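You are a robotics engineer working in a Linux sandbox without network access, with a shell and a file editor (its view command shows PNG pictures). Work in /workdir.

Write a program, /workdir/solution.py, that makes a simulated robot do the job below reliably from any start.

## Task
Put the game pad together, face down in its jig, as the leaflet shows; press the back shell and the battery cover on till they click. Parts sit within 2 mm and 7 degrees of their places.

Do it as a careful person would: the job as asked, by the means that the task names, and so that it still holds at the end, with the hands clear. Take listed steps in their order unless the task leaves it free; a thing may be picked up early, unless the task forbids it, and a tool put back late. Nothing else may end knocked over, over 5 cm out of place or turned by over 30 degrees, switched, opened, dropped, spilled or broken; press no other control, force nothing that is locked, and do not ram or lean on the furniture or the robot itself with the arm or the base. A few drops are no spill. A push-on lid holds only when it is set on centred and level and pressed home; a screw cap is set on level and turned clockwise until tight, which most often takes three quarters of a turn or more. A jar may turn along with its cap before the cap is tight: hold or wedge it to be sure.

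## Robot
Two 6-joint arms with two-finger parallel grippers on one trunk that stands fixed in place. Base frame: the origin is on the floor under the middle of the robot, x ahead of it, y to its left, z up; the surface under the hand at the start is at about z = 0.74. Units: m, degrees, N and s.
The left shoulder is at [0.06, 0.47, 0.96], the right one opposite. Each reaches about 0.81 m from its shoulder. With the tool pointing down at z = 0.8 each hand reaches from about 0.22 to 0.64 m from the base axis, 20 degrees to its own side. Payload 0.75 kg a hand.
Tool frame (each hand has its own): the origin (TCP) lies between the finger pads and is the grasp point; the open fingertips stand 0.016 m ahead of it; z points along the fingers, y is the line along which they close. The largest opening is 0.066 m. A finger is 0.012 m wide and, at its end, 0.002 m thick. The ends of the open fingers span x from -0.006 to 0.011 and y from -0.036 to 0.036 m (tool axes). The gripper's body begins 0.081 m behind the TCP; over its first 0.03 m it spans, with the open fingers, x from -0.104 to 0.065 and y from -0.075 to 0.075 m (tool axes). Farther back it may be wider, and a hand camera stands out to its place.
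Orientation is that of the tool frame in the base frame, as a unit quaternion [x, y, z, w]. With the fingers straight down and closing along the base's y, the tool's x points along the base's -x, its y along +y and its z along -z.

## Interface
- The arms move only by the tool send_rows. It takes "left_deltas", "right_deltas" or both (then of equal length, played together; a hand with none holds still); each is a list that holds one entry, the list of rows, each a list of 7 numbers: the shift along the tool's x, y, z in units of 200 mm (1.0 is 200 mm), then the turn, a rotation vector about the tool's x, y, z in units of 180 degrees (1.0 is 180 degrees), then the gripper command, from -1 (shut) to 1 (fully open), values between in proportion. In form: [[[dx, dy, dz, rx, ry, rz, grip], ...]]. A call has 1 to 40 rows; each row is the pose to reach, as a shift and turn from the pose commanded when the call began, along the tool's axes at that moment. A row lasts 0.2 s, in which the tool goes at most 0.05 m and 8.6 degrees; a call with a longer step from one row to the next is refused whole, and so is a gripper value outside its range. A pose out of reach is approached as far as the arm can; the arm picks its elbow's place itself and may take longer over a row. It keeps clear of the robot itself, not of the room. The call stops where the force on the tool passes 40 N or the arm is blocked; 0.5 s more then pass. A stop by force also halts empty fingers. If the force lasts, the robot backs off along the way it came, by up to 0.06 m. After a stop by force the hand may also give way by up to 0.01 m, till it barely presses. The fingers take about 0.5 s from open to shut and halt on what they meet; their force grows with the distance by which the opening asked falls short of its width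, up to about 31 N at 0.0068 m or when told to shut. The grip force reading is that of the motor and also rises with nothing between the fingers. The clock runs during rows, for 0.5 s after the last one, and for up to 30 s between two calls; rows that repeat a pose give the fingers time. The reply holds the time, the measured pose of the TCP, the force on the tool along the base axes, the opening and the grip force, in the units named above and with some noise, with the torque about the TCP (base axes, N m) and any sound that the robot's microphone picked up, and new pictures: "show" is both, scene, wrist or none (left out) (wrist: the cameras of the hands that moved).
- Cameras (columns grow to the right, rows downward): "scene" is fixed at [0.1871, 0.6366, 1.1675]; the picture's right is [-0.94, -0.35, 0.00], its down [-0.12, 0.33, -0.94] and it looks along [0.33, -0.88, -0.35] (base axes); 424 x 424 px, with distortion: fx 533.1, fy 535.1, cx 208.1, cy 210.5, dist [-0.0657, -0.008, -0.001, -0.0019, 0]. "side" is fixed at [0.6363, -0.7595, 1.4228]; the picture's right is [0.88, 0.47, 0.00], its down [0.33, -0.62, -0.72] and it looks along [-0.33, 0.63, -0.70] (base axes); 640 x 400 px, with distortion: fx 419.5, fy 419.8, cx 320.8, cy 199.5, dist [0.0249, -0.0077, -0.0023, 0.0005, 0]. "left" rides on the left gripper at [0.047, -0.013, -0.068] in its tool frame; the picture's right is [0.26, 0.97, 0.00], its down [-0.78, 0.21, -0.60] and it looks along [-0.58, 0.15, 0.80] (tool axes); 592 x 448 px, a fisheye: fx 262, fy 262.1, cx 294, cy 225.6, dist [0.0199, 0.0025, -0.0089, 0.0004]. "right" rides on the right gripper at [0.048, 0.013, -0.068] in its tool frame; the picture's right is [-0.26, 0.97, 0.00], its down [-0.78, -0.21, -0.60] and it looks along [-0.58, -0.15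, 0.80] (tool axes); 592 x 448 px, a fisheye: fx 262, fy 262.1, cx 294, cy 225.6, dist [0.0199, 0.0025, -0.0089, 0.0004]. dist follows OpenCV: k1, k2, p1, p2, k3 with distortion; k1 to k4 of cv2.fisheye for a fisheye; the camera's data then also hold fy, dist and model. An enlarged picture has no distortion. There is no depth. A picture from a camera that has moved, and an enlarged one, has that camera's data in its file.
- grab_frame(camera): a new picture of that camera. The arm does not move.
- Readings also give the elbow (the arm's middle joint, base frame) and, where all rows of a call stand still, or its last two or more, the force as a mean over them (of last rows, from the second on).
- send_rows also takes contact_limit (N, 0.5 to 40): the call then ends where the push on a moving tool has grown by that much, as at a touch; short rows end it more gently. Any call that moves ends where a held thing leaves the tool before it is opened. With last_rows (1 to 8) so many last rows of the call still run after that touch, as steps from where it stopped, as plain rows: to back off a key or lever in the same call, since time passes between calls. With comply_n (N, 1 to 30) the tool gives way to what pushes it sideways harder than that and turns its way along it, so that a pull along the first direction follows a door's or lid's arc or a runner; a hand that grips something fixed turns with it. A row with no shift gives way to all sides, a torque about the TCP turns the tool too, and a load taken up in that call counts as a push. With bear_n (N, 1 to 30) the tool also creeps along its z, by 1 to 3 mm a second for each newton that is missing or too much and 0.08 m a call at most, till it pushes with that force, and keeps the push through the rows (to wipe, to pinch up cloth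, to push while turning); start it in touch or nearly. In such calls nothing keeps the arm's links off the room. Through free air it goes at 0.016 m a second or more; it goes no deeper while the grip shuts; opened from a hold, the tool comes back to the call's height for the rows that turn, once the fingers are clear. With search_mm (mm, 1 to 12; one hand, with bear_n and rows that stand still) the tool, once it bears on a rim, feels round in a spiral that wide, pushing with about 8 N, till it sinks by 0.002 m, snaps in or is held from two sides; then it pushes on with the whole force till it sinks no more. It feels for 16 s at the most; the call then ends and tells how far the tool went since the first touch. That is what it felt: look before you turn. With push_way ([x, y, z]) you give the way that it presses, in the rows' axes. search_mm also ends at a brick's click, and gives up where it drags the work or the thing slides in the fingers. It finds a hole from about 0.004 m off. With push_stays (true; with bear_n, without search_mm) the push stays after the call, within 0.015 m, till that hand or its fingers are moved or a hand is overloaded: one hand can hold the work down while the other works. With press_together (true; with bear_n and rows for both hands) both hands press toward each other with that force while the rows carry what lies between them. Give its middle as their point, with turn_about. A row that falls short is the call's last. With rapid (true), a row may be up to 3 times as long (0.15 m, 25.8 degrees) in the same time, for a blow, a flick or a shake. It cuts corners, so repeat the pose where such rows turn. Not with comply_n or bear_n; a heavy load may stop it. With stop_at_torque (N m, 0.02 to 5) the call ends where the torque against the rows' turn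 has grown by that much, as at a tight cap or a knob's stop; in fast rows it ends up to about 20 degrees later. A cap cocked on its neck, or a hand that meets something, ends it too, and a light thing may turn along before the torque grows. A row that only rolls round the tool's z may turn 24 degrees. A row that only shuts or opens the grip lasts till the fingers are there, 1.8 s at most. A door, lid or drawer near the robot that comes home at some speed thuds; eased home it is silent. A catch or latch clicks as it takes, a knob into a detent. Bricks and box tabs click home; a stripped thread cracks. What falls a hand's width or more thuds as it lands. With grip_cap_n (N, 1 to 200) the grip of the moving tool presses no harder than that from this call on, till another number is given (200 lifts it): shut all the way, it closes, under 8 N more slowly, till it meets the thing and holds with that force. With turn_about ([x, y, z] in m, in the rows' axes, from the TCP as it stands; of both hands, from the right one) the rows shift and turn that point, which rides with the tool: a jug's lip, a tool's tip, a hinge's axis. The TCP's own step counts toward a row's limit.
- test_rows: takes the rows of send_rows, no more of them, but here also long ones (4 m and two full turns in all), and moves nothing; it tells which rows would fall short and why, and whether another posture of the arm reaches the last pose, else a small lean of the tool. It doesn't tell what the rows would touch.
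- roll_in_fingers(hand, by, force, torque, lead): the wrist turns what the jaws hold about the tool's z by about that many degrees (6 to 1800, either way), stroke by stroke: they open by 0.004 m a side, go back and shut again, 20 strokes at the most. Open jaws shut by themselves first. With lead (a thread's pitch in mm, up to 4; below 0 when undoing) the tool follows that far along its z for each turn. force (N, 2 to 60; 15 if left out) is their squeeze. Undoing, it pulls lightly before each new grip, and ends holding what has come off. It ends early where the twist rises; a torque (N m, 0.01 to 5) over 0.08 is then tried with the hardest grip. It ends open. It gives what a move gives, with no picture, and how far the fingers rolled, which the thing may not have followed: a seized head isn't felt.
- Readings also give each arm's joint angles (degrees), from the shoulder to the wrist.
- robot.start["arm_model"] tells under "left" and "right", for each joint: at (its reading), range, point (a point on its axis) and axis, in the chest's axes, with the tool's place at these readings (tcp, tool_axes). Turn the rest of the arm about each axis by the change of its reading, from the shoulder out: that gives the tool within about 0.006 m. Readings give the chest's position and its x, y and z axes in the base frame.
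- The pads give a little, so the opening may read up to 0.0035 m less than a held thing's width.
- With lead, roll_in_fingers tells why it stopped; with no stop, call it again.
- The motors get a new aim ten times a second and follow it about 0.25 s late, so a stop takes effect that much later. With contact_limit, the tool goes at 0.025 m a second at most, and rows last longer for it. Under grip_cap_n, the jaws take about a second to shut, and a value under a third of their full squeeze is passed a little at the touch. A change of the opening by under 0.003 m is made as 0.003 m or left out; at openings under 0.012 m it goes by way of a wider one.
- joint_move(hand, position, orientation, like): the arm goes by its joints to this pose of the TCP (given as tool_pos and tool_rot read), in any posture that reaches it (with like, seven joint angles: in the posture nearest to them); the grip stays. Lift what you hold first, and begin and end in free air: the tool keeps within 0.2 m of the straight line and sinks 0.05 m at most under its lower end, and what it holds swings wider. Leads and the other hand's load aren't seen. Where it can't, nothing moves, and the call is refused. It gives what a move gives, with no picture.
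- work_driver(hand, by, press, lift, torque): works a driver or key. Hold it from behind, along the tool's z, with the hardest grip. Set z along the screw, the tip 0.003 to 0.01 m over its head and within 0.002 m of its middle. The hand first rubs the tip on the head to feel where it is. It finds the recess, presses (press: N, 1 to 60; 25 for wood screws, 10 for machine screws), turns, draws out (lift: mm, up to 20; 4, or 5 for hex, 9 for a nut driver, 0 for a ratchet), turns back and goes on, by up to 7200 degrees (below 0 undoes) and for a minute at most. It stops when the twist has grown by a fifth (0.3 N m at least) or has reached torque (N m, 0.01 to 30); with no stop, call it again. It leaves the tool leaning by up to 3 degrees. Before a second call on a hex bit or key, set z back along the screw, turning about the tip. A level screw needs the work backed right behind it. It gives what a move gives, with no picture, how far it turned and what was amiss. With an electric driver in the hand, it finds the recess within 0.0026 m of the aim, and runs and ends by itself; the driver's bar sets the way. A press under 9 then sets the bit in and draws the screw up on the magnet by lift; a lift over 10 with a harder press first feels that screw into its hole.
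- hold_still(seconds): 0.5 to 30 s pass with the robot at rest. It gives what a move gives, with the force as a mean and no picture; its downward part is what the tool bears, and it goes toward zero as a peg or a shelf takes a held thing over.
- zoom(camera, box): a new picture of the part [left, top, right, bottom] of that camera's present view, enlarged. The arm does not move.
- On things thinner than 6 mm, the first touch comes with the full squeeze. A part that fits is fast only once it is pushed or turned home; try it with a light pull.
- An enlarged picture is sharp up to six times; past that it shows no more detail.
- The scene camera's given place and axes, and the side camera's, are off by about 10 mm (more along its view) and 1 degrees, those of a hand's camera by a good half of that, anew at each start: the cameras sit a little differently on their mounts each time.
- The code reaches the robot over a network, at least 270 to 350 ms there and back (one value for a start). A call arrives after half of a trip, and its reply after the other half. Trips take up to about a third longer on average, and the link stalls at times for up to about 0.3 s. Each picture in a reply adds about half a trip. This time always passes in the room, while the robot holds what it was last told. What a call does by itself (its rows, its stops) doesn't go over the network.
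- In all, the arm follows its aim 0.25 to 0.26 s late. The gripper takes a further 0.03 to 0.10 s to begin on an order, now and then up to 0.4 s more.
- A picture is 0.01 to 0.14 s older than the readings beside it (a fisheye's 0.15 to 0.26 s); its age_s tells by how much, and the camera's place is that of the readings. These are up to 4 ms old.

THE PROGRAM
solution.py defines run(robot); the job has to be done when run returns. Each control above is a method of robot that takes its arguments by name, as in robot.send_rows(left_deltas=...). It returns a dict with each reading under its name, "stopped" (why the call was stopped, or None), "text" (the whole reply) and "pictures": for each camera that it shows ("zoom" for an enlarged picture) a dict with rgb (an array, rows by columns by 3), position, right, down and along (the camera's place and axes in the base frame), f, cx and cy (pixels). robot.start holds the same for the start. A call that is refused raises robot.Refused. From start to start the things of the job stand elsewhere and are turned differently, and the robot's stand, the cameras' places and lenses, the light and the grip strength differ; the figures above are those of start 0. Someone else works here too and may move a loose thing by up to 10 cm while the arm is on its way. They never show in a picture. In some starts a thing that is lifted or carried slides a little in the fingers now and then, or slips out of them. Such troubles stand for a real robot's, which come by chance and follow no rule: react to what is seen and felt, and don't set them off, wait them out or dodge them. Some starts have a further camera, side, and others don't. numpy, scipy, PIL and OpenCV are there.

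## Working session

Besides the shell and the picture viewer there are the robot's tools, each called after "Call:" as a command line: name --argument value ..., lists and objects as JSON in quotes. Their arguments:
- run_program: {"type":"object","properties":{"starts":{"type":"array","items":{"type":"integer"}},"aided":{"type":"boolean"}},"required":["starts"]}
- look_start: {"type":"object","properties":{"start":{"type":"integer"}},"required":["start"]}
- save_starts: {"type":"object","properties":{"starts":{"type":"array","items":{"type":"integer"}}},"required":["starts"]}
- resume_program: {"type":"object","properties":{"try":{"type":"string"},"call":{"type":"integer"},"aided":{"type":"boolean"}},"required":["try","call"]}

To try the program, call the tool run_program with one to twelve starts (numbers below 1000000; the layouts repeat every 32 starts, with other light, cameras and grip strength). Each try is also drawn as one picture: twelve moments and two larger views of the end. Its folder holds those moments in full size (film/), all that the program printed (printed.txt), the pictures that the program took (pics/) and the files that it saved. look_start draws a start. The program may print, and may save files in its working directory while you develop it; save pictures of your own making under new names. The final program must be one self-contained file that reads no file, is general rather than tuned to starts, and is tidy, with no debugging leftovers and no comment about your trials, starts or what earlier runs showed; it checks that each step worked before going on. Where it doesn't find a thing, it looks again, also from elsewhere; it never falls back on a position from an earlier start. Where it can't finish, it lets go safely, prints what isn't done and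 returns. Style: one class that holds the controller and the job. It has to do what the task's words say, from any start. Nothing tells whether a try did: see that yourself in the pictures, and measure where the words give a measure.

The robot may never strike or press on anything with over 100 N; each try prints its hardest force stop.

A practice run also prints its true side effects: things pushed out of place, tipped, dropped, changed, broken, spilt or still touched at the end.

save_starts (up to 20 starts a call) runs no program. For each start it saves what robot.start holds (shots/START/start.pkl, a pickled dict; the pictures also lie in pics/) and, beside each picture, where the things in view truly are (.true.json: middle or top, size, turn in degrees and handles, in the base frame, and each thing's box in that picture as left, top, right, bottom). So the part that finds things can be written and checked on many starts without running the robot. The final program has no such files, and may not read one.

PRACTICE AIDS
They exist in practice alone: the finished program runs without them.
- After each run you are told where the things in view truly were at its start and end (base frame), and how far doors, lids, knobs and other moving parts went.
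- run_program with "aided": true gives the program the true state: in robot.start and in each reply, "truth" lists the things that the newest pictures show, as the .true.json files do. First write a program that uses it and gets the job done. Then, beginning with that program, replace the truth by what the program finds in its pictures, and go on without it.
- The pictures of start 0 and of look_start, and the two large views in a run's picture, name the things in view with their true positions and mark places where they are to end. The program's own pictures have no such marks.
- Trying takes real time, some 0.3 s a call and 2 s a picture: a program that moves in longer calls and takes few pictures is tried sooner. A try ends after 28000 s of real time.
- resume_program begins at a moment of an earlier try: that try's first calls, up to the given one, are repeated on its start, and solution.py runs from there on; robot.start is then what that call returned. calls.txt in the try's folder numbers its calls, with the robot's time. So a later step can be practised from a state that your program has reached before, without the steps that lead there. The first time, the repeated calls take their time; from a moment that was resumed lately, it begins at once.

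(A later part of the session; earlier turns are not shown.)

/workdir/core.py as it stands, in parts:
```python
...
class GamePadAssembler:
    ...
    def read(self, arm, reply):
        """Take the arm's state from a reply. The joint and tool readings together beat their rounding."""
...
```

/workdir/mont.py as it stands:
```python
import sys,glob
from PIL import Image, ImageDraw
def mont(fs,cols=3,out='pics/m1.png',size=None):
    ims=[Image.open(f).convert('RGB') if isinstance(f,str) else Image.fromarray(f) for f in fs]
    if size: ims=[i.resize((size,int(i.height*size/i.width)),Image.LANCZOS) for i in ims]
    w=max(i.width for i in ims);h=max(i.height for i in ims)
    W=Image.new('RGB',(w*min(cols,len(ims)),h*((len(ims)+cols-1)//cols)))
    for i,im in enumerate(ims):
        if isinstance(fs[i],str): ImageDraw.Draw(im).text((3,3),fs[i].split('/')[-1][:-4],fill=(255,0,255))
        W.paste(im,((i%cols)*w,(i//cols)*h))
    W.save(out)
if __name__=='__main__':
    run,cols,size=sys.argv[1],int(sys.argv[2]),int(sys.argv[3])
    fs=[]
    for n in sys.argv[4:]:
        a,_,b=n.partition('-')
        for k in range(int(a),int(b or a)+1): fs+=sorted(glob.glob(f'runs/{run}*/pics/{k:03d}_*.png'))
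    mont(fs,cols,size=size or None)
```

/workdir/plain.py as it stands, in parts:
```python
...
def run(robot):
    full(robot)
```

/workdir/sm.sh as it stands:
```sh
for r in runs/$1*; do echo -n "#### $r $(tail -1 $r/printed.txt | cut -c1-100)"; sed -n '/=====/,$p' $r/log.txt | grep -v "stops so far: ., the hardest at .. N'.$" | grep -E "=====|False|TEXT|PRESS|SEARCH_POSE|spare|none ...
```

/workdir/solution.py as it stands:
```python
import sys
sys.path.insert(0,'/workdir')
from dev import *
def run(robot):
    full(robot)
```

Call:
run_program --starts '[431,451,480,482,484,485,487,488,491,493,496,500]'

```text
start 431: the program ran to its end; ended at 1072 s after 433 calls; force stops 0; side effects: none; picture: runs/064_start431/film.png
truly, at the start (base frame, m): orange pad button middle [0.561, -0.173, 0.746], turned 59.0 degrees; cream pad button middle [0.405, -0.086, 0.746], turned -166.0 degrees; cream pad button middle [0.573, -0.092, 0.746], turned -138.0 degrees; orange pad button middle [0.546, -0.241, 0.746], turned 14.0 degrees; direction key middle [0.376, -0.274, 0.746], turned 27.0 degrees; start key strip middle [0.451, -0.421, 0.745], turned -110.0 degrees; contact rubber middle [0.491, 0.111, 0.756], turned -81.0 degrees; contact rubber middle [0.503, 0.036, 0.756], turned -81.0 degrees; pad circuit board middle [0.557, 0.083, 0.758], turned -81.0 degrees; battery pack middle [0.354, -0.126, 0.744], turned 31.0 degrees; back shell middle [0.564, -0.366, 0.749], turned -83.0 degrees; battery cover middle [0.452, -0.284, 0.746], turned -85.0 degrees; front shell middle [0.475, -0.15, 0.759], turned -90.0 degrees; ribbed rest middle [0.528, 0.079, 0.747], turned -81.0 degrees; yellow plug middle [0.484, 0.297, 0.746], turned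 -90.0 degrees; yellow lead middle [0.372, 0.331, 0.743]
truly, at the end (base frame, m): orange pad button middle [0.463, -0.192, 0.753], turned 102.0 degrees; cream pad button middle [0.487, -0.192, 0.753], turned 105.0 degrees; cream pad button middle [0.475, -0.203, 0.753], turned -92.0 degrees; orange pad button middle [0.475, -0.18, 0.753], turned -1.0 degrees; direction key middle [0.475, -0.108, 0.753], turned 0.0 degrees; start key strip middle [0.469, -0.15, 0.753], turned -90.0 degrees; contact rubber middle [0.476, -0.107, 0.761], turned 0.0 degrees; contact rubber middle [0.476, -0.191, 0.761], turned -90.0 degrees; pad circuit board middle [0.475, -0.15, 0.766], turned -90.0 degrees; battery pack middle [0.475, -0.15, 0.778], turned 90.0 degrees; back shell middle [0.475, -0.15, 0.768], turned -90.0 degrees; battery cover middle [0.475, -0.15, 0.779], turned -90.0 degrees; yellow lead middle [0.372, 0.331, 0.743]; yellow plug middle [0.484, 0.297, 0.746], turned -90.0 degrees; polish bottle middle [0.3, -0.532, 0.776], turned -95.0 degrees; yellow plug middle [0.49, 0.363, 0.746], turned -90.0 degrees
done 1064.2

start 451: the program ran to its end; ended at 1151 s after 458 calls; force stops 0; side effects: none; picture: runs/064_start451/film.png
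truly, at the start (base frame, m): orange pad button middle [0.588, 0.037, 0.746], turned 149.0 degrees; cream pad button middle [0.671, -0.364, 0.746], turned -62.0 degrees; cream pad button middle [0.351, -0.114, 0.746], turned -8.0 degrees; orange pad button middle [0.422, -0.236, 0.746], turned -84.0 degrees; direction key middle [0.403, 0.134, 0.746], turned 104.0 degrees; start key strip middle [0.602, -0.138, 0.745], turned -158.0 degrees; contact rubber middle [0.501, 0.185, 0.756], turned -78.0 degrees; contact rubber middle [0.518, 0.111, 0.756], turned -78.0 degrees; pad circuit board middle [0.569, 0.161, 0.758], turned -78.0 degrees; battery pack middle [0.403, -0.3, 0.744], turned 35.0 degrees; back shell middle [0.537, -0.281, 0.749], turned 4.0 degrees; battery cover middle [0.412, 0.056, 0.746], turned 126.0 degrees; alcohol bottle middle [0.425, -0.482, 0.783], turned -80.0 degrees; polish bottle middle [0.35, -0.482, 0.776], turned -95.0 degrees; swab tube middle [0.505, -0.481, 0.783], turned -85.0 degrees; front shell middle [0.525, -0.1, 0.759], turned -90.0 degrees
truly, at the end (base frame, m): orange pad button middle [0.513, -0.142, 0.753], turned -155.0 degrees; cream pad button middle [0.525, -0.154, 0.753], turned 13.0 degrees; cream pad button middle [0.537, -0.142, 0.753], turned 40.0 degrees; orange pad button middle [0.525, -0.13, 0.753], turned -98.0 degrees; direction key middle [0.525, -0.058, 0.753], turned 90.0 degrees; start key strip middle [0.519, -0.1, 0.753], turned -90.0 degrees; contact rubber middle [0.525, -0.058, 0.761], turned 0.0 degrees; contact rubber middle [0.525, -0.142, 0.761], turned -90.0 degrees; pad circuit board middle [0.526, -0.1, 0.766], turned -90.0 degrees; battery pack middle [0.525, -0.1, 0.778], turned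 90.0 degrees; back shell middle [0.525, -0.1, 0.768], turned 90.0 degrees; battery cover middle [0.525, -0.1, 0.779], turned 90.0 degrees; polish bottle middle [0.35, -0.482, 0.776], turned -95.0 degrees; yellow lead middle [0.422, 0.381, 0.743]; alcohol bottle middle [0.425, -0.482, 0.783], turned -80.0 degrees; swab tube middle [0.505, -0.481, 0.783], turned -85.0 degrees
done 1142.5

start 480: the program ran to its end; ended at 855 s after 354 calls; force stops 0; side effects: none; picture: runs/064_start480/film.png
truly, at the start (base frame, m): orange pad button middle [0.443, -0.268, 0.746], turned 130.0 degrees; cream pad button middle [0.396, -0.19, 0.746], turned 77.0 degrees; cream pad button middle [0.342, -0.079, 0.746], turned -178.0 degrees; orange pad button middle [0.392, -0.101, 0.746], turned 5.0 degrees; direction key middle [0.445, -0.337, 0.746], turned -120.0 degrees; start key strip middle [0.298, 0.009, 0.745], turned 23.0 degrees; contact rubber middle [0.492, 0.122, 0.756], turned -117.0 degrees; contact rubber middle [0.457, 0.054, 0.756], turned -117.0 degrees; pad circuit board middle [0.529, 0.06, 0.758], turned -117.0 degrees; battery pack middle [0.362, -0.416, 0.744], turned 24.0 degrees; back shell middle [0.558, -0.349, 0.749], turned 78.0 degrees; battery cover middle [0.345, -0.277, 0.746], turned -60.0 degrees; ribbed rest middle [0.502, 0.074, 0.747], turned -117.0 degrees; front shell middle [0.475, -0.15, 0.759], turned -90.0 degrees; swab tube middle [0.455, -0.531, 0.783], turned -85.0 degrees; alcohol bottle middle [0.375, -0.532, 0.783], turned -80.0 degrees
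truly, at the end (base frame, m): cream pad button middle [0.475, -0.204, 0.753], turned 47.0 degrees; cream pad button middle [0.487, -0.192, 0.753], turned 76.0 degrees; orange pad button middle [0.475, -0.18, 0.753], turned -25.0 degrees; direction key middle [0.475, -0.108, 0.753], turned -90.0 degrees; start key strip middle [0.469, -0.15, 0.753], turned -89.0 degrees; contact rubber middle [0.475, -0.192, 0.761], turned -90.0 degrees; contact rubber middle [0.475, -0.108, 0.761], turned -180.0 degrees; pad circuit board middle [0.475, -0.15, 0.766], turned -90.0 degrees; battery pack middle [0.475, -0.15, 0.778], turned 90.0 degrees; back shell middle [0.475, -0.15, 0.768], turned 90.0 degrees; battery cover middle [0.475, -0.15, 0.779], turned -90.0 degrees; yellow lead middle [0.372, 0.331, 0.743]; yellow plug middle [0.484, 0.297, 0.746], turned -90.0 degrees; polish bottle middle [0.3, -0.532, 0.776], turned -95.0 degrees; alcohol bottle middle [0.375, -0.532, 0.783], turned -80.0 degrees; yellow plug middle [0.49, 0.363, 0.746], turned -90.0 degrees
done 846.2

start 482: the program ran to its end; ended at 882 s after 354 calls; force stops 0; side effects: none; picture: runs/064_start482/film.png
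truly, at the start (base frame, m): orange pad button middle [0.359, -0.017, 0.746], turned 171.0 degrees; cream pad button middle [0.395, 0.028, 0.746], turned -18.0 degrees; cream pad button middle [0.289, -0.125, 0.746], turned -164.0 degrees; orange pad button middle [0.397, -0.112, 0.746], turned 178.0 degrees; direction key middle [0.342, -0.08, 0.746], turned 138.0 degrees; start key strip middle [0.602, 0.076, 0.745], turned -114.0 degrees; contact rubber middle [0.468, 0.214, 0.756], turned -84.0 degrees; contact rubber middle [0.477, 0.139, 0.756], turned -84.0 degrees; pad circuit board middle [0.533, 0.183, 0.758], turned -84.0 degrees; battery pack middle [0.363, 0.122, 0.744], turned 73.0 degrees; back shell middle [0.402, -0.248, 0.749], turned 169.0 degrees; battery cover middle [0.587, -0.325, 0.746], turned -16.0 degrees; front shell middle [0.475, -0.05, 0.759], turned -90.0 degrees; ribbed rest middle [0.503, 0.18, 0.747], turned -84.0 degrees; alcohol bottle middle [0.375, -0.432, 0.783], turned -80.0 degrees; yellow lead middle [0.372, 0.431, 0.743]
truly, at the end (base frame, m): orange pad button middle [0.463, -0.092, 0.753], turned -175.0 degrees; cream pad button middle [0.475, -0.104, 0.753], turned 15.0 degrees; cream pad button middle [0.487, -0.092, 0.753], turned -150.0 degrees; orange pad button middle [0.475, -0.08, 0.753], turned 144.0 degrees; direction key middle [0.475, -0.008, 0.753], turned 90.0 degrees; start key strip middle [0.469, -0.05, 0.753], turned 89.0 degrees; contact rubber middle [0.476, -0.092, 0.761], turned -90.0 degrees; contact rubber middle [0.475, -0.008, 0.761], turned 180.0 degrees; pad circuit board middle [0.475, -0.05, 0.766], turned -90.0 degrees; battery pack middle [0.475, -0.05, 0.778], turned 90.0 degrees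; back shell middle [0.475, -0.05, 0.768], turned -90.0 degrees; battery cover middle [0.475, -0.05, 0.779], turned 90.0 degrees; polish bottle middle [0.3, -0.432, 0.776], turned -95.0 degrees; alcohol bottle middle [0.375, -0.432, 0.783], turned -80.0 degrees; yellow lead middle [0.372, 0.431, 0.743]; swab tube middle [0.455, -0.431, 0.783], turned -85.0 degrees
done 873.3

start 484: the program ran to its end; ended at 972 s after 370 calls; force stops 0; side effects: none; picture: runs/064_start484/film.png
truly, at the start (base frame, m): orange pad button middle [0.331, -0.084, 0.746], turned 38.0 degrees; cream pad button middle [0.341, -0.278, 0.746], turned 30.0 degrees; cream pad button middle [0.305, -0.001, 0.746], turned 51.0 degrees; orange pad button middle [0.374, -0.169, 0.746], turned 15.0 degrees; direction key middle [0.358, 0.132, 0.746], turned 106.0 degrees; start key strip middle [0.323, -0.034, 0.745], turned -171.0 degrees; contact rubber middle [0.463, 0.213, 0.756], turned -89.0 degrees; contact rubber middle [0.464, 0.137, 0.756], turned -89.0 degrees; pad circuit board middle [0.525, 0.176, 0.758], turned -89.0 degrees; battery pack middle [0.383, 0.006, 0.744], turned -136.0 degrees; back shell middle [0.471, -0.25, 0.749], turned 97.0 degrees; battery cover middle [0.568, -0.013, 0.746], turned 47.0 degrees; ribbed rest middle [0.495, 0.175, 0.747], turned -89.0 degrees; front shell middle [0.475, -0.05, 0.759], turned -90.0 degrees; yellow plug middle [0.484, 0.397, 0.746], turned -90.0 degrees; yellow lead middle [0.372, 0.431, 0.743]
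truly, at the end (base frame, m): orange pad button middle [0.475, -0.08, 0.753], turned -3.0 degrees; cream pad button middle [0.487, -0.092, 0.753], turned 40.0 degrees; cream pad button middle [0.475, -0.104, 0.753], turned 60.0 degrees; orange pad button middle [0.463, -0.092, 0.753], turned 48.0 degrees; direction key middle [0.475, -0.008, 0.753], turned 0.0 degrees; start key strip middle [0.469, -0.05, 0.753], turned 90.0 degrees; contact rubber middle [0.475, -0.092, 0.761], turned -90.0 degrees; contact rubber middle [0.475, -0.008, 0.761], turned -180.0 degrees; pad circuit board middle [0.474, -0.05, 0.766], turned -90.0 degrees; battery pack middle [0.475, -0.05, 0.778], turned -90.0 degrees; back shell middle [0.475, -0.05, 0.768], turned 90.0 degrees; battery cover middle [0.475, -0.05, 0.779], turned 90.0 degrees; polish bottle middle [0.3, -0.432, 0.776], turned -95.0 degrees; alcohol bottle middle [0.375, -0.432, 0.783], turned -80.0 degrees; yellow lead middle [0.372, 0.431, 0.743]; swab tube middle [0.455, -0.431, 0.783], turned -85.0 degrees
done 962.5

start 485: the program ran to its end; ended at 853 s after 350 calls; force stops 0; side effects: none; picture: runs/064_start485/film.png
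truly, at the start (base frame, m): orange pad button middle [0.436, 0.048, 0.746], turned -137.0 degrees; cream pad button middle [0.292, -0.162, 0.746], turned -65.0 degrees; cream pad button middle [0.424, -0.38, 0.746], turned 78.0 degrees; orange pad button middle [0.533, -0.123, 0.746], turned -171.0 degrees; direction key middle [0.359, -0.156, 0.746], turned -31.0 degrees; start key strip middle [0.596, -0.129, 0.745], turned -70.0 degrees; contact rubber middle [0.509, 0.171, 0.756], turned -91.0 degrees; contact rubber middle [0.508, 0.095, 0.756], turned -91.0 degrees; pad circuit board middle [0.569, 0.133, 0.758], turned -91.0 degrees; battery pack middle [0.352, -0.002, 0.744], turned 8.0 degrees; back shell middle [0.574, -0.334, 0.749], turned 106.0 degrees; battery cover middle [0.476, -0.279, 0.746], turned -4.0 degrees; front shell middle [0.475, -0.1, 0.759], turned -90.0 degrees; ribbed rest middle [0.539, 0.133, 0.747], turned -91.0 degrees; yellow lead middle [0.372, 0.381, 0.743]; yellow plug middle [0.484, 0.347, 0.746], turned -90.0 degrees
truly, at the end (base frame, m): orange pad button middle [0.475, -0.13, 0.753], turned 165.0 degrees; cream pad button middle [0.487, -0.142, 0.753], turned -34.0 degrees; cream pad button middle [0.475, -0.154, 0.753], turned 111.0 degrees; orange pad button middle [0.463, -0.142, 0.753], turned -123.0 degrees; direction key middle [0.475, -0.058, 0.753], turned 0.0 degrees; start key strip middle [0.469, -0.1, 0.753], turned -89.0 degrees; contact rubber middle [0.475, -0.142, 0.761], turned -90.0 degrees; contact rubber middle [0.475, -0.058, 0.761], turned 180.0 degrees; pad circuit board middle [0.475, -0.1, 0.766], turned -90.0 degrees; battery pack middle [0.475, -0.1, 0.778], turned -90.0 degrees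; back shell middle [0.475, -0.1, 0.768], turned -90.0 degrees; battery cover middle [0.475, -0.1, 0.779], turned 90.0 degrees; yellow lead middle [0.372, 0.381, 0.743]; polish bottle middle [0.3, -0.482, 0.776], turned -95.0 degrees; alcohol bottle middle [0.375, -0.482, 0.783], turned -80.0 degrees; yellow plug middle [0.484, 0.347, 0.746], turned -90.0 degrees
done 844.8

start 487: the program ran to its end; ended at 868 s after 357 calls; force stops 0; side effects: none; picture: runs/064_start487/film.png
truly, at the start (base frame, m): orange pad button middle [0.505, 0.112, 0.746], turned 178.0 degrees; cream pad button middle [0.333, -0.236, 0.746], turned 41.0 degrees; cream pad button middle [0.391, -0.04, 0.746], turned -168.0 degrees; orange pad button middle [0.603, -0.141, 0.746], turned -92.0 degrees; direction key middle [0.398, 0.035, 0.746], turned -11.0 degrees; start key strip middle [0.334, -0.078, 0.745], turned 116.0 degrees; contact rubber middle [0.371, 0.192, 0.756], turned -92.0 degrees; contact rubber middle [0.368, 0.116, 0.756], turned -92.0 degrees; pad circuit board middle [0.43, 0.152, 0.758], turned -92.0 degrees; battery pack middle [0.57, -0.021, 0.744], turned 65.0 degrees; back shell middle [0.403, -0.306, 0.749], turned -13.0 degrees; battery cover middle [0.527, -0.188, 0.746], turned 88.0 degrees; ribbed rest middle [0.4, 0.153, 0.747], turned -92.0 degrees; front shell middle [0.475, -0.05, 0.759], turned -90.0 degrees; alcohol bottle middle [0.375, -0.432, 0.783], turned -80.0 degrees; polish bottle middle [0.3, -0.432, 0.776], turned -95.0 degrees
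truly, at the end (base frame, m): orange pad button middle [0.475, -0.08, 0.753], turned 119.0 degrees; cream pad button middle [0.487, -0.092, 0.753], turned 21.0 degrees; cream pad button middle [0.475, -0.104, 0.753], turned -154.0 degrees; orange pad button middle [0.463, -0.091, 0.753], turned -45.0 degrees; direction key middle [0.475, -0.008, 0.753], turned 0.0 degrees; start key strip middle [0.469, -0.05, 0.753], turned 90.0 degrees; contact rubber middle [0.475, -0.008, 0.761], turned -180.0 degrees; contact rubber middle [0.475, -0.092, 0.761], turned -90.0 degrees; pad circuit board middle [0.475, -0.05, 0.766], turned -90.0 degrees; battery pack middle [0.475, -0.05, 0.778], turned 91.0 degrees; back shell middle [0.475, -0.05, 0.768], turned 91.0 degrees; battery cover middle [0.475, -0.05, 0.779], turned 90.0 degrees; polish bottle middle [0.3, -0.432, 0.776], turned -95.0 degrees; alcohol bottle middle [0.375, -0.432, 0.783], turned -80.0 degrees; yellow lead middle [0.372, 0.431, 0.743]; swab tube middle [0.455, -0.431, 0.783], turned -85.0 degrees
done 859.0

start 488: the program ran to its end; ended at 1000 s after 412 calls; force stops 0; side effects: none; picture: runs/064_start488/film.png
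truly, at the start (base frame, m): orange pad button middle [0.519, -0.125, 0.746], turned 160.0 degrees; cream pad button middle [0.551, -0.171, 0.746], turned -175.0 degrees; cream pad button middle [0.433, 0.012, 0.746], turned -153.0 degrees; orange pad button middle [0.482, 0.151, 0.746], turned 76.0 degrees; direction key middle [0.444, -0.065, 0.746], turned -105.0 degrees; start key strip middle [0.349, 0.017, 0.745], turned 78.0 degrees; contact rubber middle [0.552, 0.254, 0.756], turned -93.0 degrees; contact rubber middle [0.549, 0.178, 0.756], turned -93.0 degrees; pad circuit board middle [0.611, 0.213, 0.758], turned -93.0 degrees; battery pack middle [0.363, 0.153, 0.744], turned -157.0 degrees; back shell middle [0.616, -0.143, 0.749], turned 91.0 degrees; battery cover middle [0.39, -0.158, 0.746], turned 175.0 degrees; front shell middle [0.525, 0.0, 0.759], turned -90.0 degrees; polish bottle middle [0.35, -0.382, 0.776], turned -95.0 degrees; ribbed rest middle [0.581, 0.214, 0.747], turned -93.0 degrees; alcohol bottle middle [0.425, -0.382, 0.783], turned -80.0 degrees
truly, at the end (base frame, m): orange pad button middle [0.513, -0.042, 0.753], turned 172.0 degrees; cream pad button middle [0.525, -0.054, 0.753], turned -141.0 degrees; cream pad button middle [0.537, -0.042, 0.753], turned -96.0 degrees; orange pad button middle [0.525, -0.03, 0.753], turned 119.0 degrees; direction key middle [0.525, 0.042, 0.753], turned -90.0 degrees; start key strip middle [0.519, 0.0, 0.753], turned 91.0 degrees; contact rubber middle [0.525, 0.042, 0.761], turned -180.0 degrees; contact rubber middle [0.525, -0.042, 0.761], turned -90.0 degrees; pad circuit board middle [0.525, 0.0, 0.766], turned -90.0 degrees; battery pack middle [0.525, 0.0, 0.778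], turned 90.0 degrees; back shell middle [0.525, 0.0, 0.768], turned 90.0 degrees; battery cover middle [0.525, 0.0, 0.779], turned -90.0 degrees; polish bottle middle [0.35, -0.382, 0.776], turned -95.0 degrees; alcohol bottle middle [0.425, -0.382, 0.783], turned -80.0 degrees; swab tube middle [0.505, -0.381, 0.783], turned -85.0 degrees; yellow lead middle [0.422, 0.481, 0.743]
done 991.2

start 491: the program ran to its end; ended at 825 s after 340 calls; force stops 0; side effects: none; picture: runs/064_start491/film.png
truly, at the start (base frame, m): orange pad button middle [0.402, 0.014, 0.746], turned -110.0 degrees; cream pad button middle [0.288, -0.069, 0.746], turned -142.0 degrees; cream pad button middle [0.362, -0.046, 0.746], turned 33.0 degrees; orange pad button middle [0.439, -0.158, 0.746], turned -93.0 degrees; direction key middle [0.59, 0.014, 0.746], turned -89.0 degrees; start key strip middle [0.336, 0.031, 0.745], turned 95.0 degrees; contact rubber middle [0.52, 0.249, 0.756], turned -99.0 degrees; contact rubber middle [0.508, 0.174, 0.756], turned -99.0 degrees; pad circuit board middle [0.574, 0.202, 0.758], turned -99.0 degrees; battery pack middle [0.357, 0.126, 0.744], turned 141.0 degrees; back shell middle [0.564, -0.205, 0.749], turned 90.0 degrees; battery cover middle [0.348, -0.14, 0.746], turned 107.0 degrees; front shell middle [0.475, 0.0, 0.759], turned -90.0 degrees; alcohol bottle middle [0.375, -0.382, 0.783], turned -80.0 degrees; ribbed rest middle [0.545, 0.207, 0.747], turned -99.0 degrees; polish bottle middle [0.3, -0.382, 0.776], turned -95.0 degrees
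truly, at the end (base frame, m): orange pad button middle [0.463, -0.042, 0.753], turned -95.0 degrees; cream pad button middle [0.487, -0.042, 0.753], turned -162.0 degrees; cream pad button middle [0.475, -0.054, 0.753], turned 50.0 degrees; direction key middle [0.475, 0.042, 0.753], turned 180.0 degrees; start key strip middle [0.469, 0.0, 0.753], turned 90.0 degrees; contact rubber middle [0.475, -0.042, 0.761], turned -90.0 degrees; contact rubber middle [0.475, 0.042, 0.761], turned 180.0 degrees; pad circuit board middle [0.475, 0.0, 0.766], turned -90.0 degrees; battery pack middle [0.475, 0.0, 0.778], turned -90.0 degrees; back shell middle [0.475, 0.0, 0.768], turned 90.0 degrees; battery cover middle [0.475, 0.0, 0.779], turned 90.0 degrees; polish bottle middle [0.3, -0.382, 0.776], turned -95.0 degrees; alcohol bottle middle [0.375, -0.382, 0.783], turned -80.0 degrees; swab tube middle [0.455, -0.381, 0.783], turned -85.0 degrees; contact spray can middle [0.535, -0.38, 0.792], turned -105.0 degrees; ribbed rest middle [0.544, 0.207, 0.747], turned -99.0 degrees
done 815.6

start 493: the program ran to its end; ended at 986 s after 399 calls; force stops 0; side effects: none; picture: runs/064_start493/film.png
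truly, at the start (base frame, m): orange pad button middle [0.378, -0.192, 0.746], turned -76.0 degrees; cream pad button middle [0.42, -0.102, 0.746], turned -58.0 degrees; cream pad button middle [0.55, -0.13, 0.746], turned 39.0 degrees; orange pad button middle [0.366, -0.227, 0.746], turned 64.0 degrees; direction key middle [0.384, 0.194, 0.746], turned 92.0 degrees; start key strip middle [0.37, 0.06, 0.745], turned -18.0 degrees; contact rubber middle [0.539, 0.24, 0.756], turned -90.0 degrees; contact rubber middle [0.54, 0.164, 0.756], turned -90.0 degrees; pad circuit board middle [0.601, 0.202, 0.758], turned -90.0 degrees; battery pack middle [0.551, -0.189, 0.744], turned -25.0 degrees; back shell middle [0.579, -0.282, 0.749], turned 11.0 degrees; battery cover middle [0.345, -0.058, 0.746], turned 67.0 degrees; polish bottle middle [0.35, -0.382, 0.776], turned -95.0 degrees; alcohol bottle middle [0.425, -0.382, 0.783], turned -80.0 degrees; swab tube middle [0.505, -0.381, 0.783], turned -85.0 degrees; contact spray can middle [0.585, -0.38, 0.792], turned -105.0 degrees
truly, at the end (base frame, m): orange pad button middle [0.513, -0.042, 0.753], turned -1.0 degrees; cream pad button middle [0.537, -0.042, 0.753], turned -149.0 degrees; cream pad button middle [0.525, -0.054, 0.753], turned 84.0 degrees; orange pad button middle [0.525, -0.03, 0.753], turned 114.0 degrees; direction key middle [0.525, 0.042, 0.753], turned 0.0 degrees; start key strip middle [0.519, 0.0, 0.753], turned 90.0 degrees; contact rubber middle [0.526, 0.042, 0.761], turned 180.0 degrees; contact rubber middle [0.525, -0.042, 0.761], turned -90.0 degrees; pad circuit board middle [0.525, 0.0, 0.766], turned -90.0 degrees; battery pack middle [0.525, 0.0, 0.778], turned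 89.0 degrees; back shell middle [0.525, 0.0, 0.768], turned 89.0 degrees; battery cover middle [0.525, 0.0, 0.779], turned 89.0 degrees; polish bottle middle [0.35, -0.382, 0.776], turned -95.0 degrees; alcohol bottle middle [0.425, -0.382, 0.783], turned -80.0 degrees; swab tube middle [0.505, -0.381, 0.783], turned -85.0 degrees; yellow lead middle [0.422, 0.481, 0.743]
done 976.2

start 496: the program ran to its end; ended at 1048 s after 413 calls; force stops 0; side effects: none; picture: runs/064_start496/film.png
truly, at the start (base frame, m): orange pad button middle [0.404, -0.115, 0.746], turned 150.0 degrees; cream pad button middle [0.401, -0.319, 0.746], turned -113.0 degrees; cream pad button middle [0.457, -0.123, 0.746], turned 173.0 degrees; orange pad button middle [0.641, -0.308, 0.746], turned -73.0 degrees; direction key middle [0.374, 0.063, 0.746], turned 73.0 degrees; start key strip middle [0.636, 0.088, 0.745], turned 120.0 degrees; contact rubber middle [0.502, 0.223, 0.756], turned -97.0 degrees; contact rubber middle [0.492, 0.148, 0.756], turned -97.0 degrees; pad circuit board middle [0.557, 0.178, 0.758], turned -97.0 degrees; battery pack middle [0.44, 0.026, 0.744], turned 58.0 degrees; back shell middle [0.521, -0.271, 0.749], turned 178.0 degrees; battery cover middle [0.381, -0.238, 0.746], turned 28.0 degrees; ribbed rest middle [0.528, 0.182, 0.747], turned -97.0 degrees; front shell middle [0.525, -0.05, 0.759], turned -90.0 degrees; polish bottle middle [0.35, -0.432, 0.776], turned -95.0 degrees; alcohol bottle middle [0.425, -0.432, 0.783], turned -80.0 degrees
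truly, at the end (base frame, m): orange pad button middle [0.525, -0.08, 0.753], turned 164.0 degrees; cream pad button middle [0.537, -0.092, 0.753], turned 0.0 degrees; cream pad button middle [0.525, -0.104, 0.753], turned -146.0 degrees; orange pad button middle [0.513, -0.092, 0.753], turned -1.0 degrees; direction key middle [0.525, -0.008, 0.753], turned 90.0 degrees; start key strip middle [0.519, -0.05, 0.753], turned 92.0 degrees; contact rubber middle [0.525, -0.092, 0.761], turned -90.0 degrees; contact rubber middle [0.525, -0.008, 0.761], turned 0.0 degrees; pad circuit board middle [0.525, -0.05, 0.766], turned -90.0 degrees; battery pack middle [0.525, -0.05, 0.778], turned 90.0 degrees; back shell middle [0.525, -0.05, 0.768], turned -90.0 degrees; battery cover middle [0.525, -0.05, 0.779], turned -90.0 degrees; polish bottle middle [0.35, -0.432, 0.776], turned -95.0 degrees; alcohol bottle middle [0.425, -0.432, 0.783], turned -80.0 degrees; yellow lead middle [0.422, 0.431, 0.743]; swab tube middle [0.505, -0.431, 0.783], turned -85.0 degrees
done 1038.4

start 500: the program ran to its end; ended at 1126 s after 447 calls; force stops 0; side effects: none; picture: runs/064_start500/film.png
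truly, at the start (base frame, m): orange pad button middle [0.57, -0.248, 0.746], turned 61.0 degrees; cream pad button middle [0.394, -0.191, 0.746], turned -117.0 degrees; cream pad button middle [0.4, -0.064, 0.746], turned -55.0 degrees; orange pad button middle [0.459, -0.258, 0.746], turned 16.0 degrees; direction key middle [0.437, 0.125, 0.746], turned -152.0 degrees; start key strip middle [0.342, -0.033, 0.745], turned 71.0 degrees; contact rubber middle [0.533, 0.188, 0.756], turned -78.0 degrees; contact rubber middle [0.548, 0.114, 0.756], turned -78.0 degrees; pad circuit board middle [0.6, 0.163, 0.758], turned -78.0 degrees; battery pack middle [0.404, -0.121, 0.744], turned 7.0 degrees; back shell middle [0.526, -0.341, 0.749], turned -166.0 degrees; battery cover middle [0.613, -0.187, 0.746], turned -18.0 degrees; swab tube middle [0.505, -0.481, 0.783], turned -85.0 degrees; alcohol bottle middle [0.425, -0.482, 0.783], turned -80.0 degrees; contact spray can middle [0.585, -0.48, 0.792], turned -105.0 degrees; polish bottle middle [0.35, -0.482, 0.776], turned -95.0 degrees
truly, at the end (base frame, m): orange pad button middle [0.513, -0.142, 0.753], turned 105.0 degrees; cream pad button middle [0.537, -0.142, 0.753], turned -104.0 degrees; cream pad button middle [0.525, -0.154, 0.753], turned -24.0 degrees; orange pad button middle [0.525, -0.13, 0.753], turned 0.0 degrees; direction key middle [0.525, -0.058, 0.753], turned 180.0 degrees; start key strip middle [0.519, -0.1, 0.753], turned 90.0 degrees; contact rubber middle [0.525, -0.058, 0.761], turned -180.0 degrees; contact rubber middle [0.525, -0.142, 0.761], turned -90.0 degrees; pad circuit board middle [0.526, -0.1, 0.766], turned -90.0 degrees; battery pack middle [0.525, -0.1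, 0.778], turned -90.0 degrees; back shell middle [0.525, -0.1, 0.768], turned -90.0 degrees; battery cover middle [0.525, -0.1, 0.779], turned -90.0 degrees; polish bottle middle [0.35, -0.482, 0.776], turned -95.0 degrees; yellow lead middle [0.422, 0.381, 0.743]; alcohol bottle middle [0.425, -0.482, 0.783], turned -80.0 degrees; swab tube middle [0.505, -0.481, 0.783], turned -85.0 degrees
done 1117.9
```

```bash
cd /workdir && python - <<'EOF'
from mont import mont
import subprocess
fs=[]
for r in ('480','491'):
    t=subprocess.run(f'sed -n "/===== 5 /,/===== 6 /p" runs/064_start{r}/log.txt | grep -o "fit[0-9]*" | tail -1',shell=True,capture_output=True,text=True).stdout.split()
    fs.append(f'runs/064_start{r}/f/%03d.jpg'%int(t[0][3:]))
    t=subprocess.run(f'sed -n "/===== 7 /,/===== 8 /p" runs/064_start{r}/log.txt | grep "front shell" | grep -o "fit[0-9]*" | head -1',shell=True,capture_output=True,text=True).stdout.split()
    fs.append(f'runs/064_start{r}/f/%03d.jpg'%int(t[0][3:]))
mont(fs,4,size=400)
EOF
sh sm.sh 064 | sed -E 's/< *[0-9.]+ SEARCH_POSE True[^>]*>/o/g; s/< *[0-9.]+ SEARCH_POSE False[^>]*>/x/g; s/< *[0-9.]+ EXAMINE False[^>]*>/e/g; s/< *[0-9.]+ (PICK_UP|INSERT|SEATING|HELD) False[^>]*>/\1/g; s/< *[0-9.]+ /</g' | cut -c1-400
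```

```text
#### runs/064_start431 done 1064.2 |dire ops. |star x e oR o x x op. |oran p. |oran ps. |crea ps. |crea ops. |rubb Rpps. |rubb Rpp. |boar Rpp. |back p.*P. |batt ps. |cove ps.*P. |end 
#### runs/064_start451 done 1142.5 |dire R x e x e x ep. |star ps. |oran p. |oran Rp. |crea opss.pt. |crea ps. |rubb Rpps. |rubb Rppp. |boar Rpp. |back p.*P. |batt psps. |cove ps.*P. |end 
#### runs/064_start480 done 846.2 |dire p. |star ps. |oran pp. |oran ops. |crea ops. |crea ops. |rubb ps. |rubb Rpp. |boar Rp. |back p.*P. |batt ps. |cove ps.*P. |end 
#### runs/064_start482 done 873.3 |dire op. |star Rp. |oran ops. |oran ps. |crea ops. |crea ops. |rubb p. |rubb Rpps. |boar p. |back p.*P. |batt R op. |cove ps.*P. |end 
#### runs/064_start484 done 962.5 |dire ops. |star p. |oran ps. |oran opss. |crea ps. |crea opss. |rubb p. |rubb Rpp. |boar p. |back p.*P. |batt ps. |cove Rps.*P. |end 
#### runs/064_start485 done 844.8 |dire ps. |star ps. |oran p. |oran ps. |crea ops. |crea p. |rubb p. |rubb Rpps. |boar Rp. |back p.*P. |batt pss. |cove ps.*P. |end 
#### runs/064_start487 done 859.0 |dire op. |star ps. |oran pppp. |oran p. |crea ops.pt. |crea ops. |rubb p. |rubb ps. |boar Rp. |back pp.*P. |batt ps. |cove ps.*P. |end 
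#### runs/064_start488 done 991.2 |dire p. |star p. |oran p. |oran p. |crea opps.pt. |crea ops. |rubb p. |rubb Rpp. |boar Rp.pt. |back ops.*P. |batt pss <BEST_SEAT None> INSERTppps. |cove pp.*P. |end 
#### runs/064_start491 done 815.6 |dire ps. |star p. |oran ps. |oran ps. |crea ps. |crea ops. |rubb p. |rubb p. |boar Rp. |back oppp.*P. |batt pp. |cove p.*P. |end 
#### runs/064_start493 done 976.2 |dire op. |star p. |oran p. |oran p. |crea op.pt.pt. |crea opps. |rubb p. |rubb Rpp. |boar p. |back R opps.*P. |batt ppppppppss. |cove ps.*P. |end 
#### runs/064_start496 done 1038.4 |dire p. |star R <BEST_SEAT None> INSERTp. |oran p. |oran ps. |crea ops. |crea ps. |rubb p. |rubb R op. |boar R op. |back p.*P. |batt x epss. |cove <TEXT ['stopped in row 6 (right hand): the held thing left the t> HELD INSERT ops.*P. |end 
#### runs/064_start500 done 1117.9 |dire R ops. |star ps. |oran p. |oran ps. |crea ops.pt. |crea R x e x e x e x e x e x e x e ops. |rubb Rpps. |rubb Rpp. |boar Rpp. |back p.*P. |batt pss. |cove ps.*P. |end 
```

View /workdir/pics/m1.png

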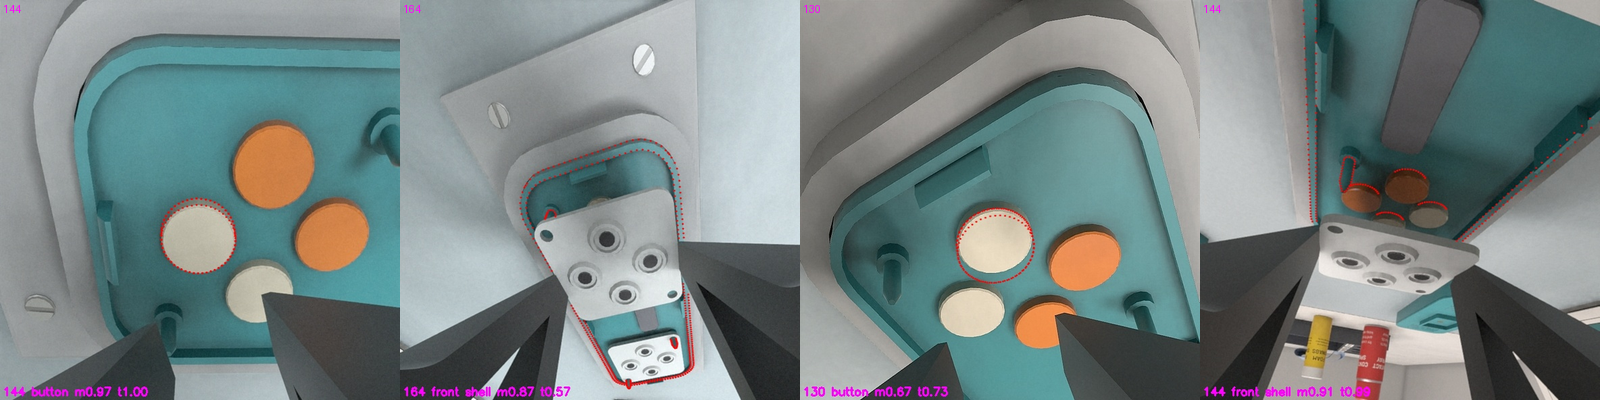

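```bash
cd /workdir && cp core.py solution.py && python -c "import ast,sys; ast.parse(open('solution.py').read())" && grep -nE "open\(|pickle|imwrite|truth|sys\.|print\(" solution.py; awk 'length>125' solution.py; python -m pyflakes solution.py 2>&1 | head; wc -l solution.py
```

```text
790:                mask &= ~self.footprint(eye + rays * (self.table + 8 - eye[2]) / rays[:, 2:])
861:        bare = ndimage.binary_opening(bare, iterations=3) | self.footprint(apply(self.shell.pose, outline(220, 105, 5, 0)))
865:            patch = self.footprint(apply(part.pose, self.corners(part.shape, 35 if raised else 14)))
1004:    def footprint(self, points):
1016:            layer = self.footprint(points)
1284:        uneven = ground[self.footprint(apply(part.pose, self.corners(shape, 8)))].max() > 2
1496:            part.pose[2, 3] = self.table + np.median(self.ground_map(part)[self.footprint(surface(part.shape, part.pose))])
1669:            print('The game pad is assembled.')
1671:            print(f'Stopped, as {trouble}. Not fitted:', ', '.join(task.kind for task in STEPS[len(self.fitted):]))
python3.13: No module named pyflakes
1677 solution.py
```

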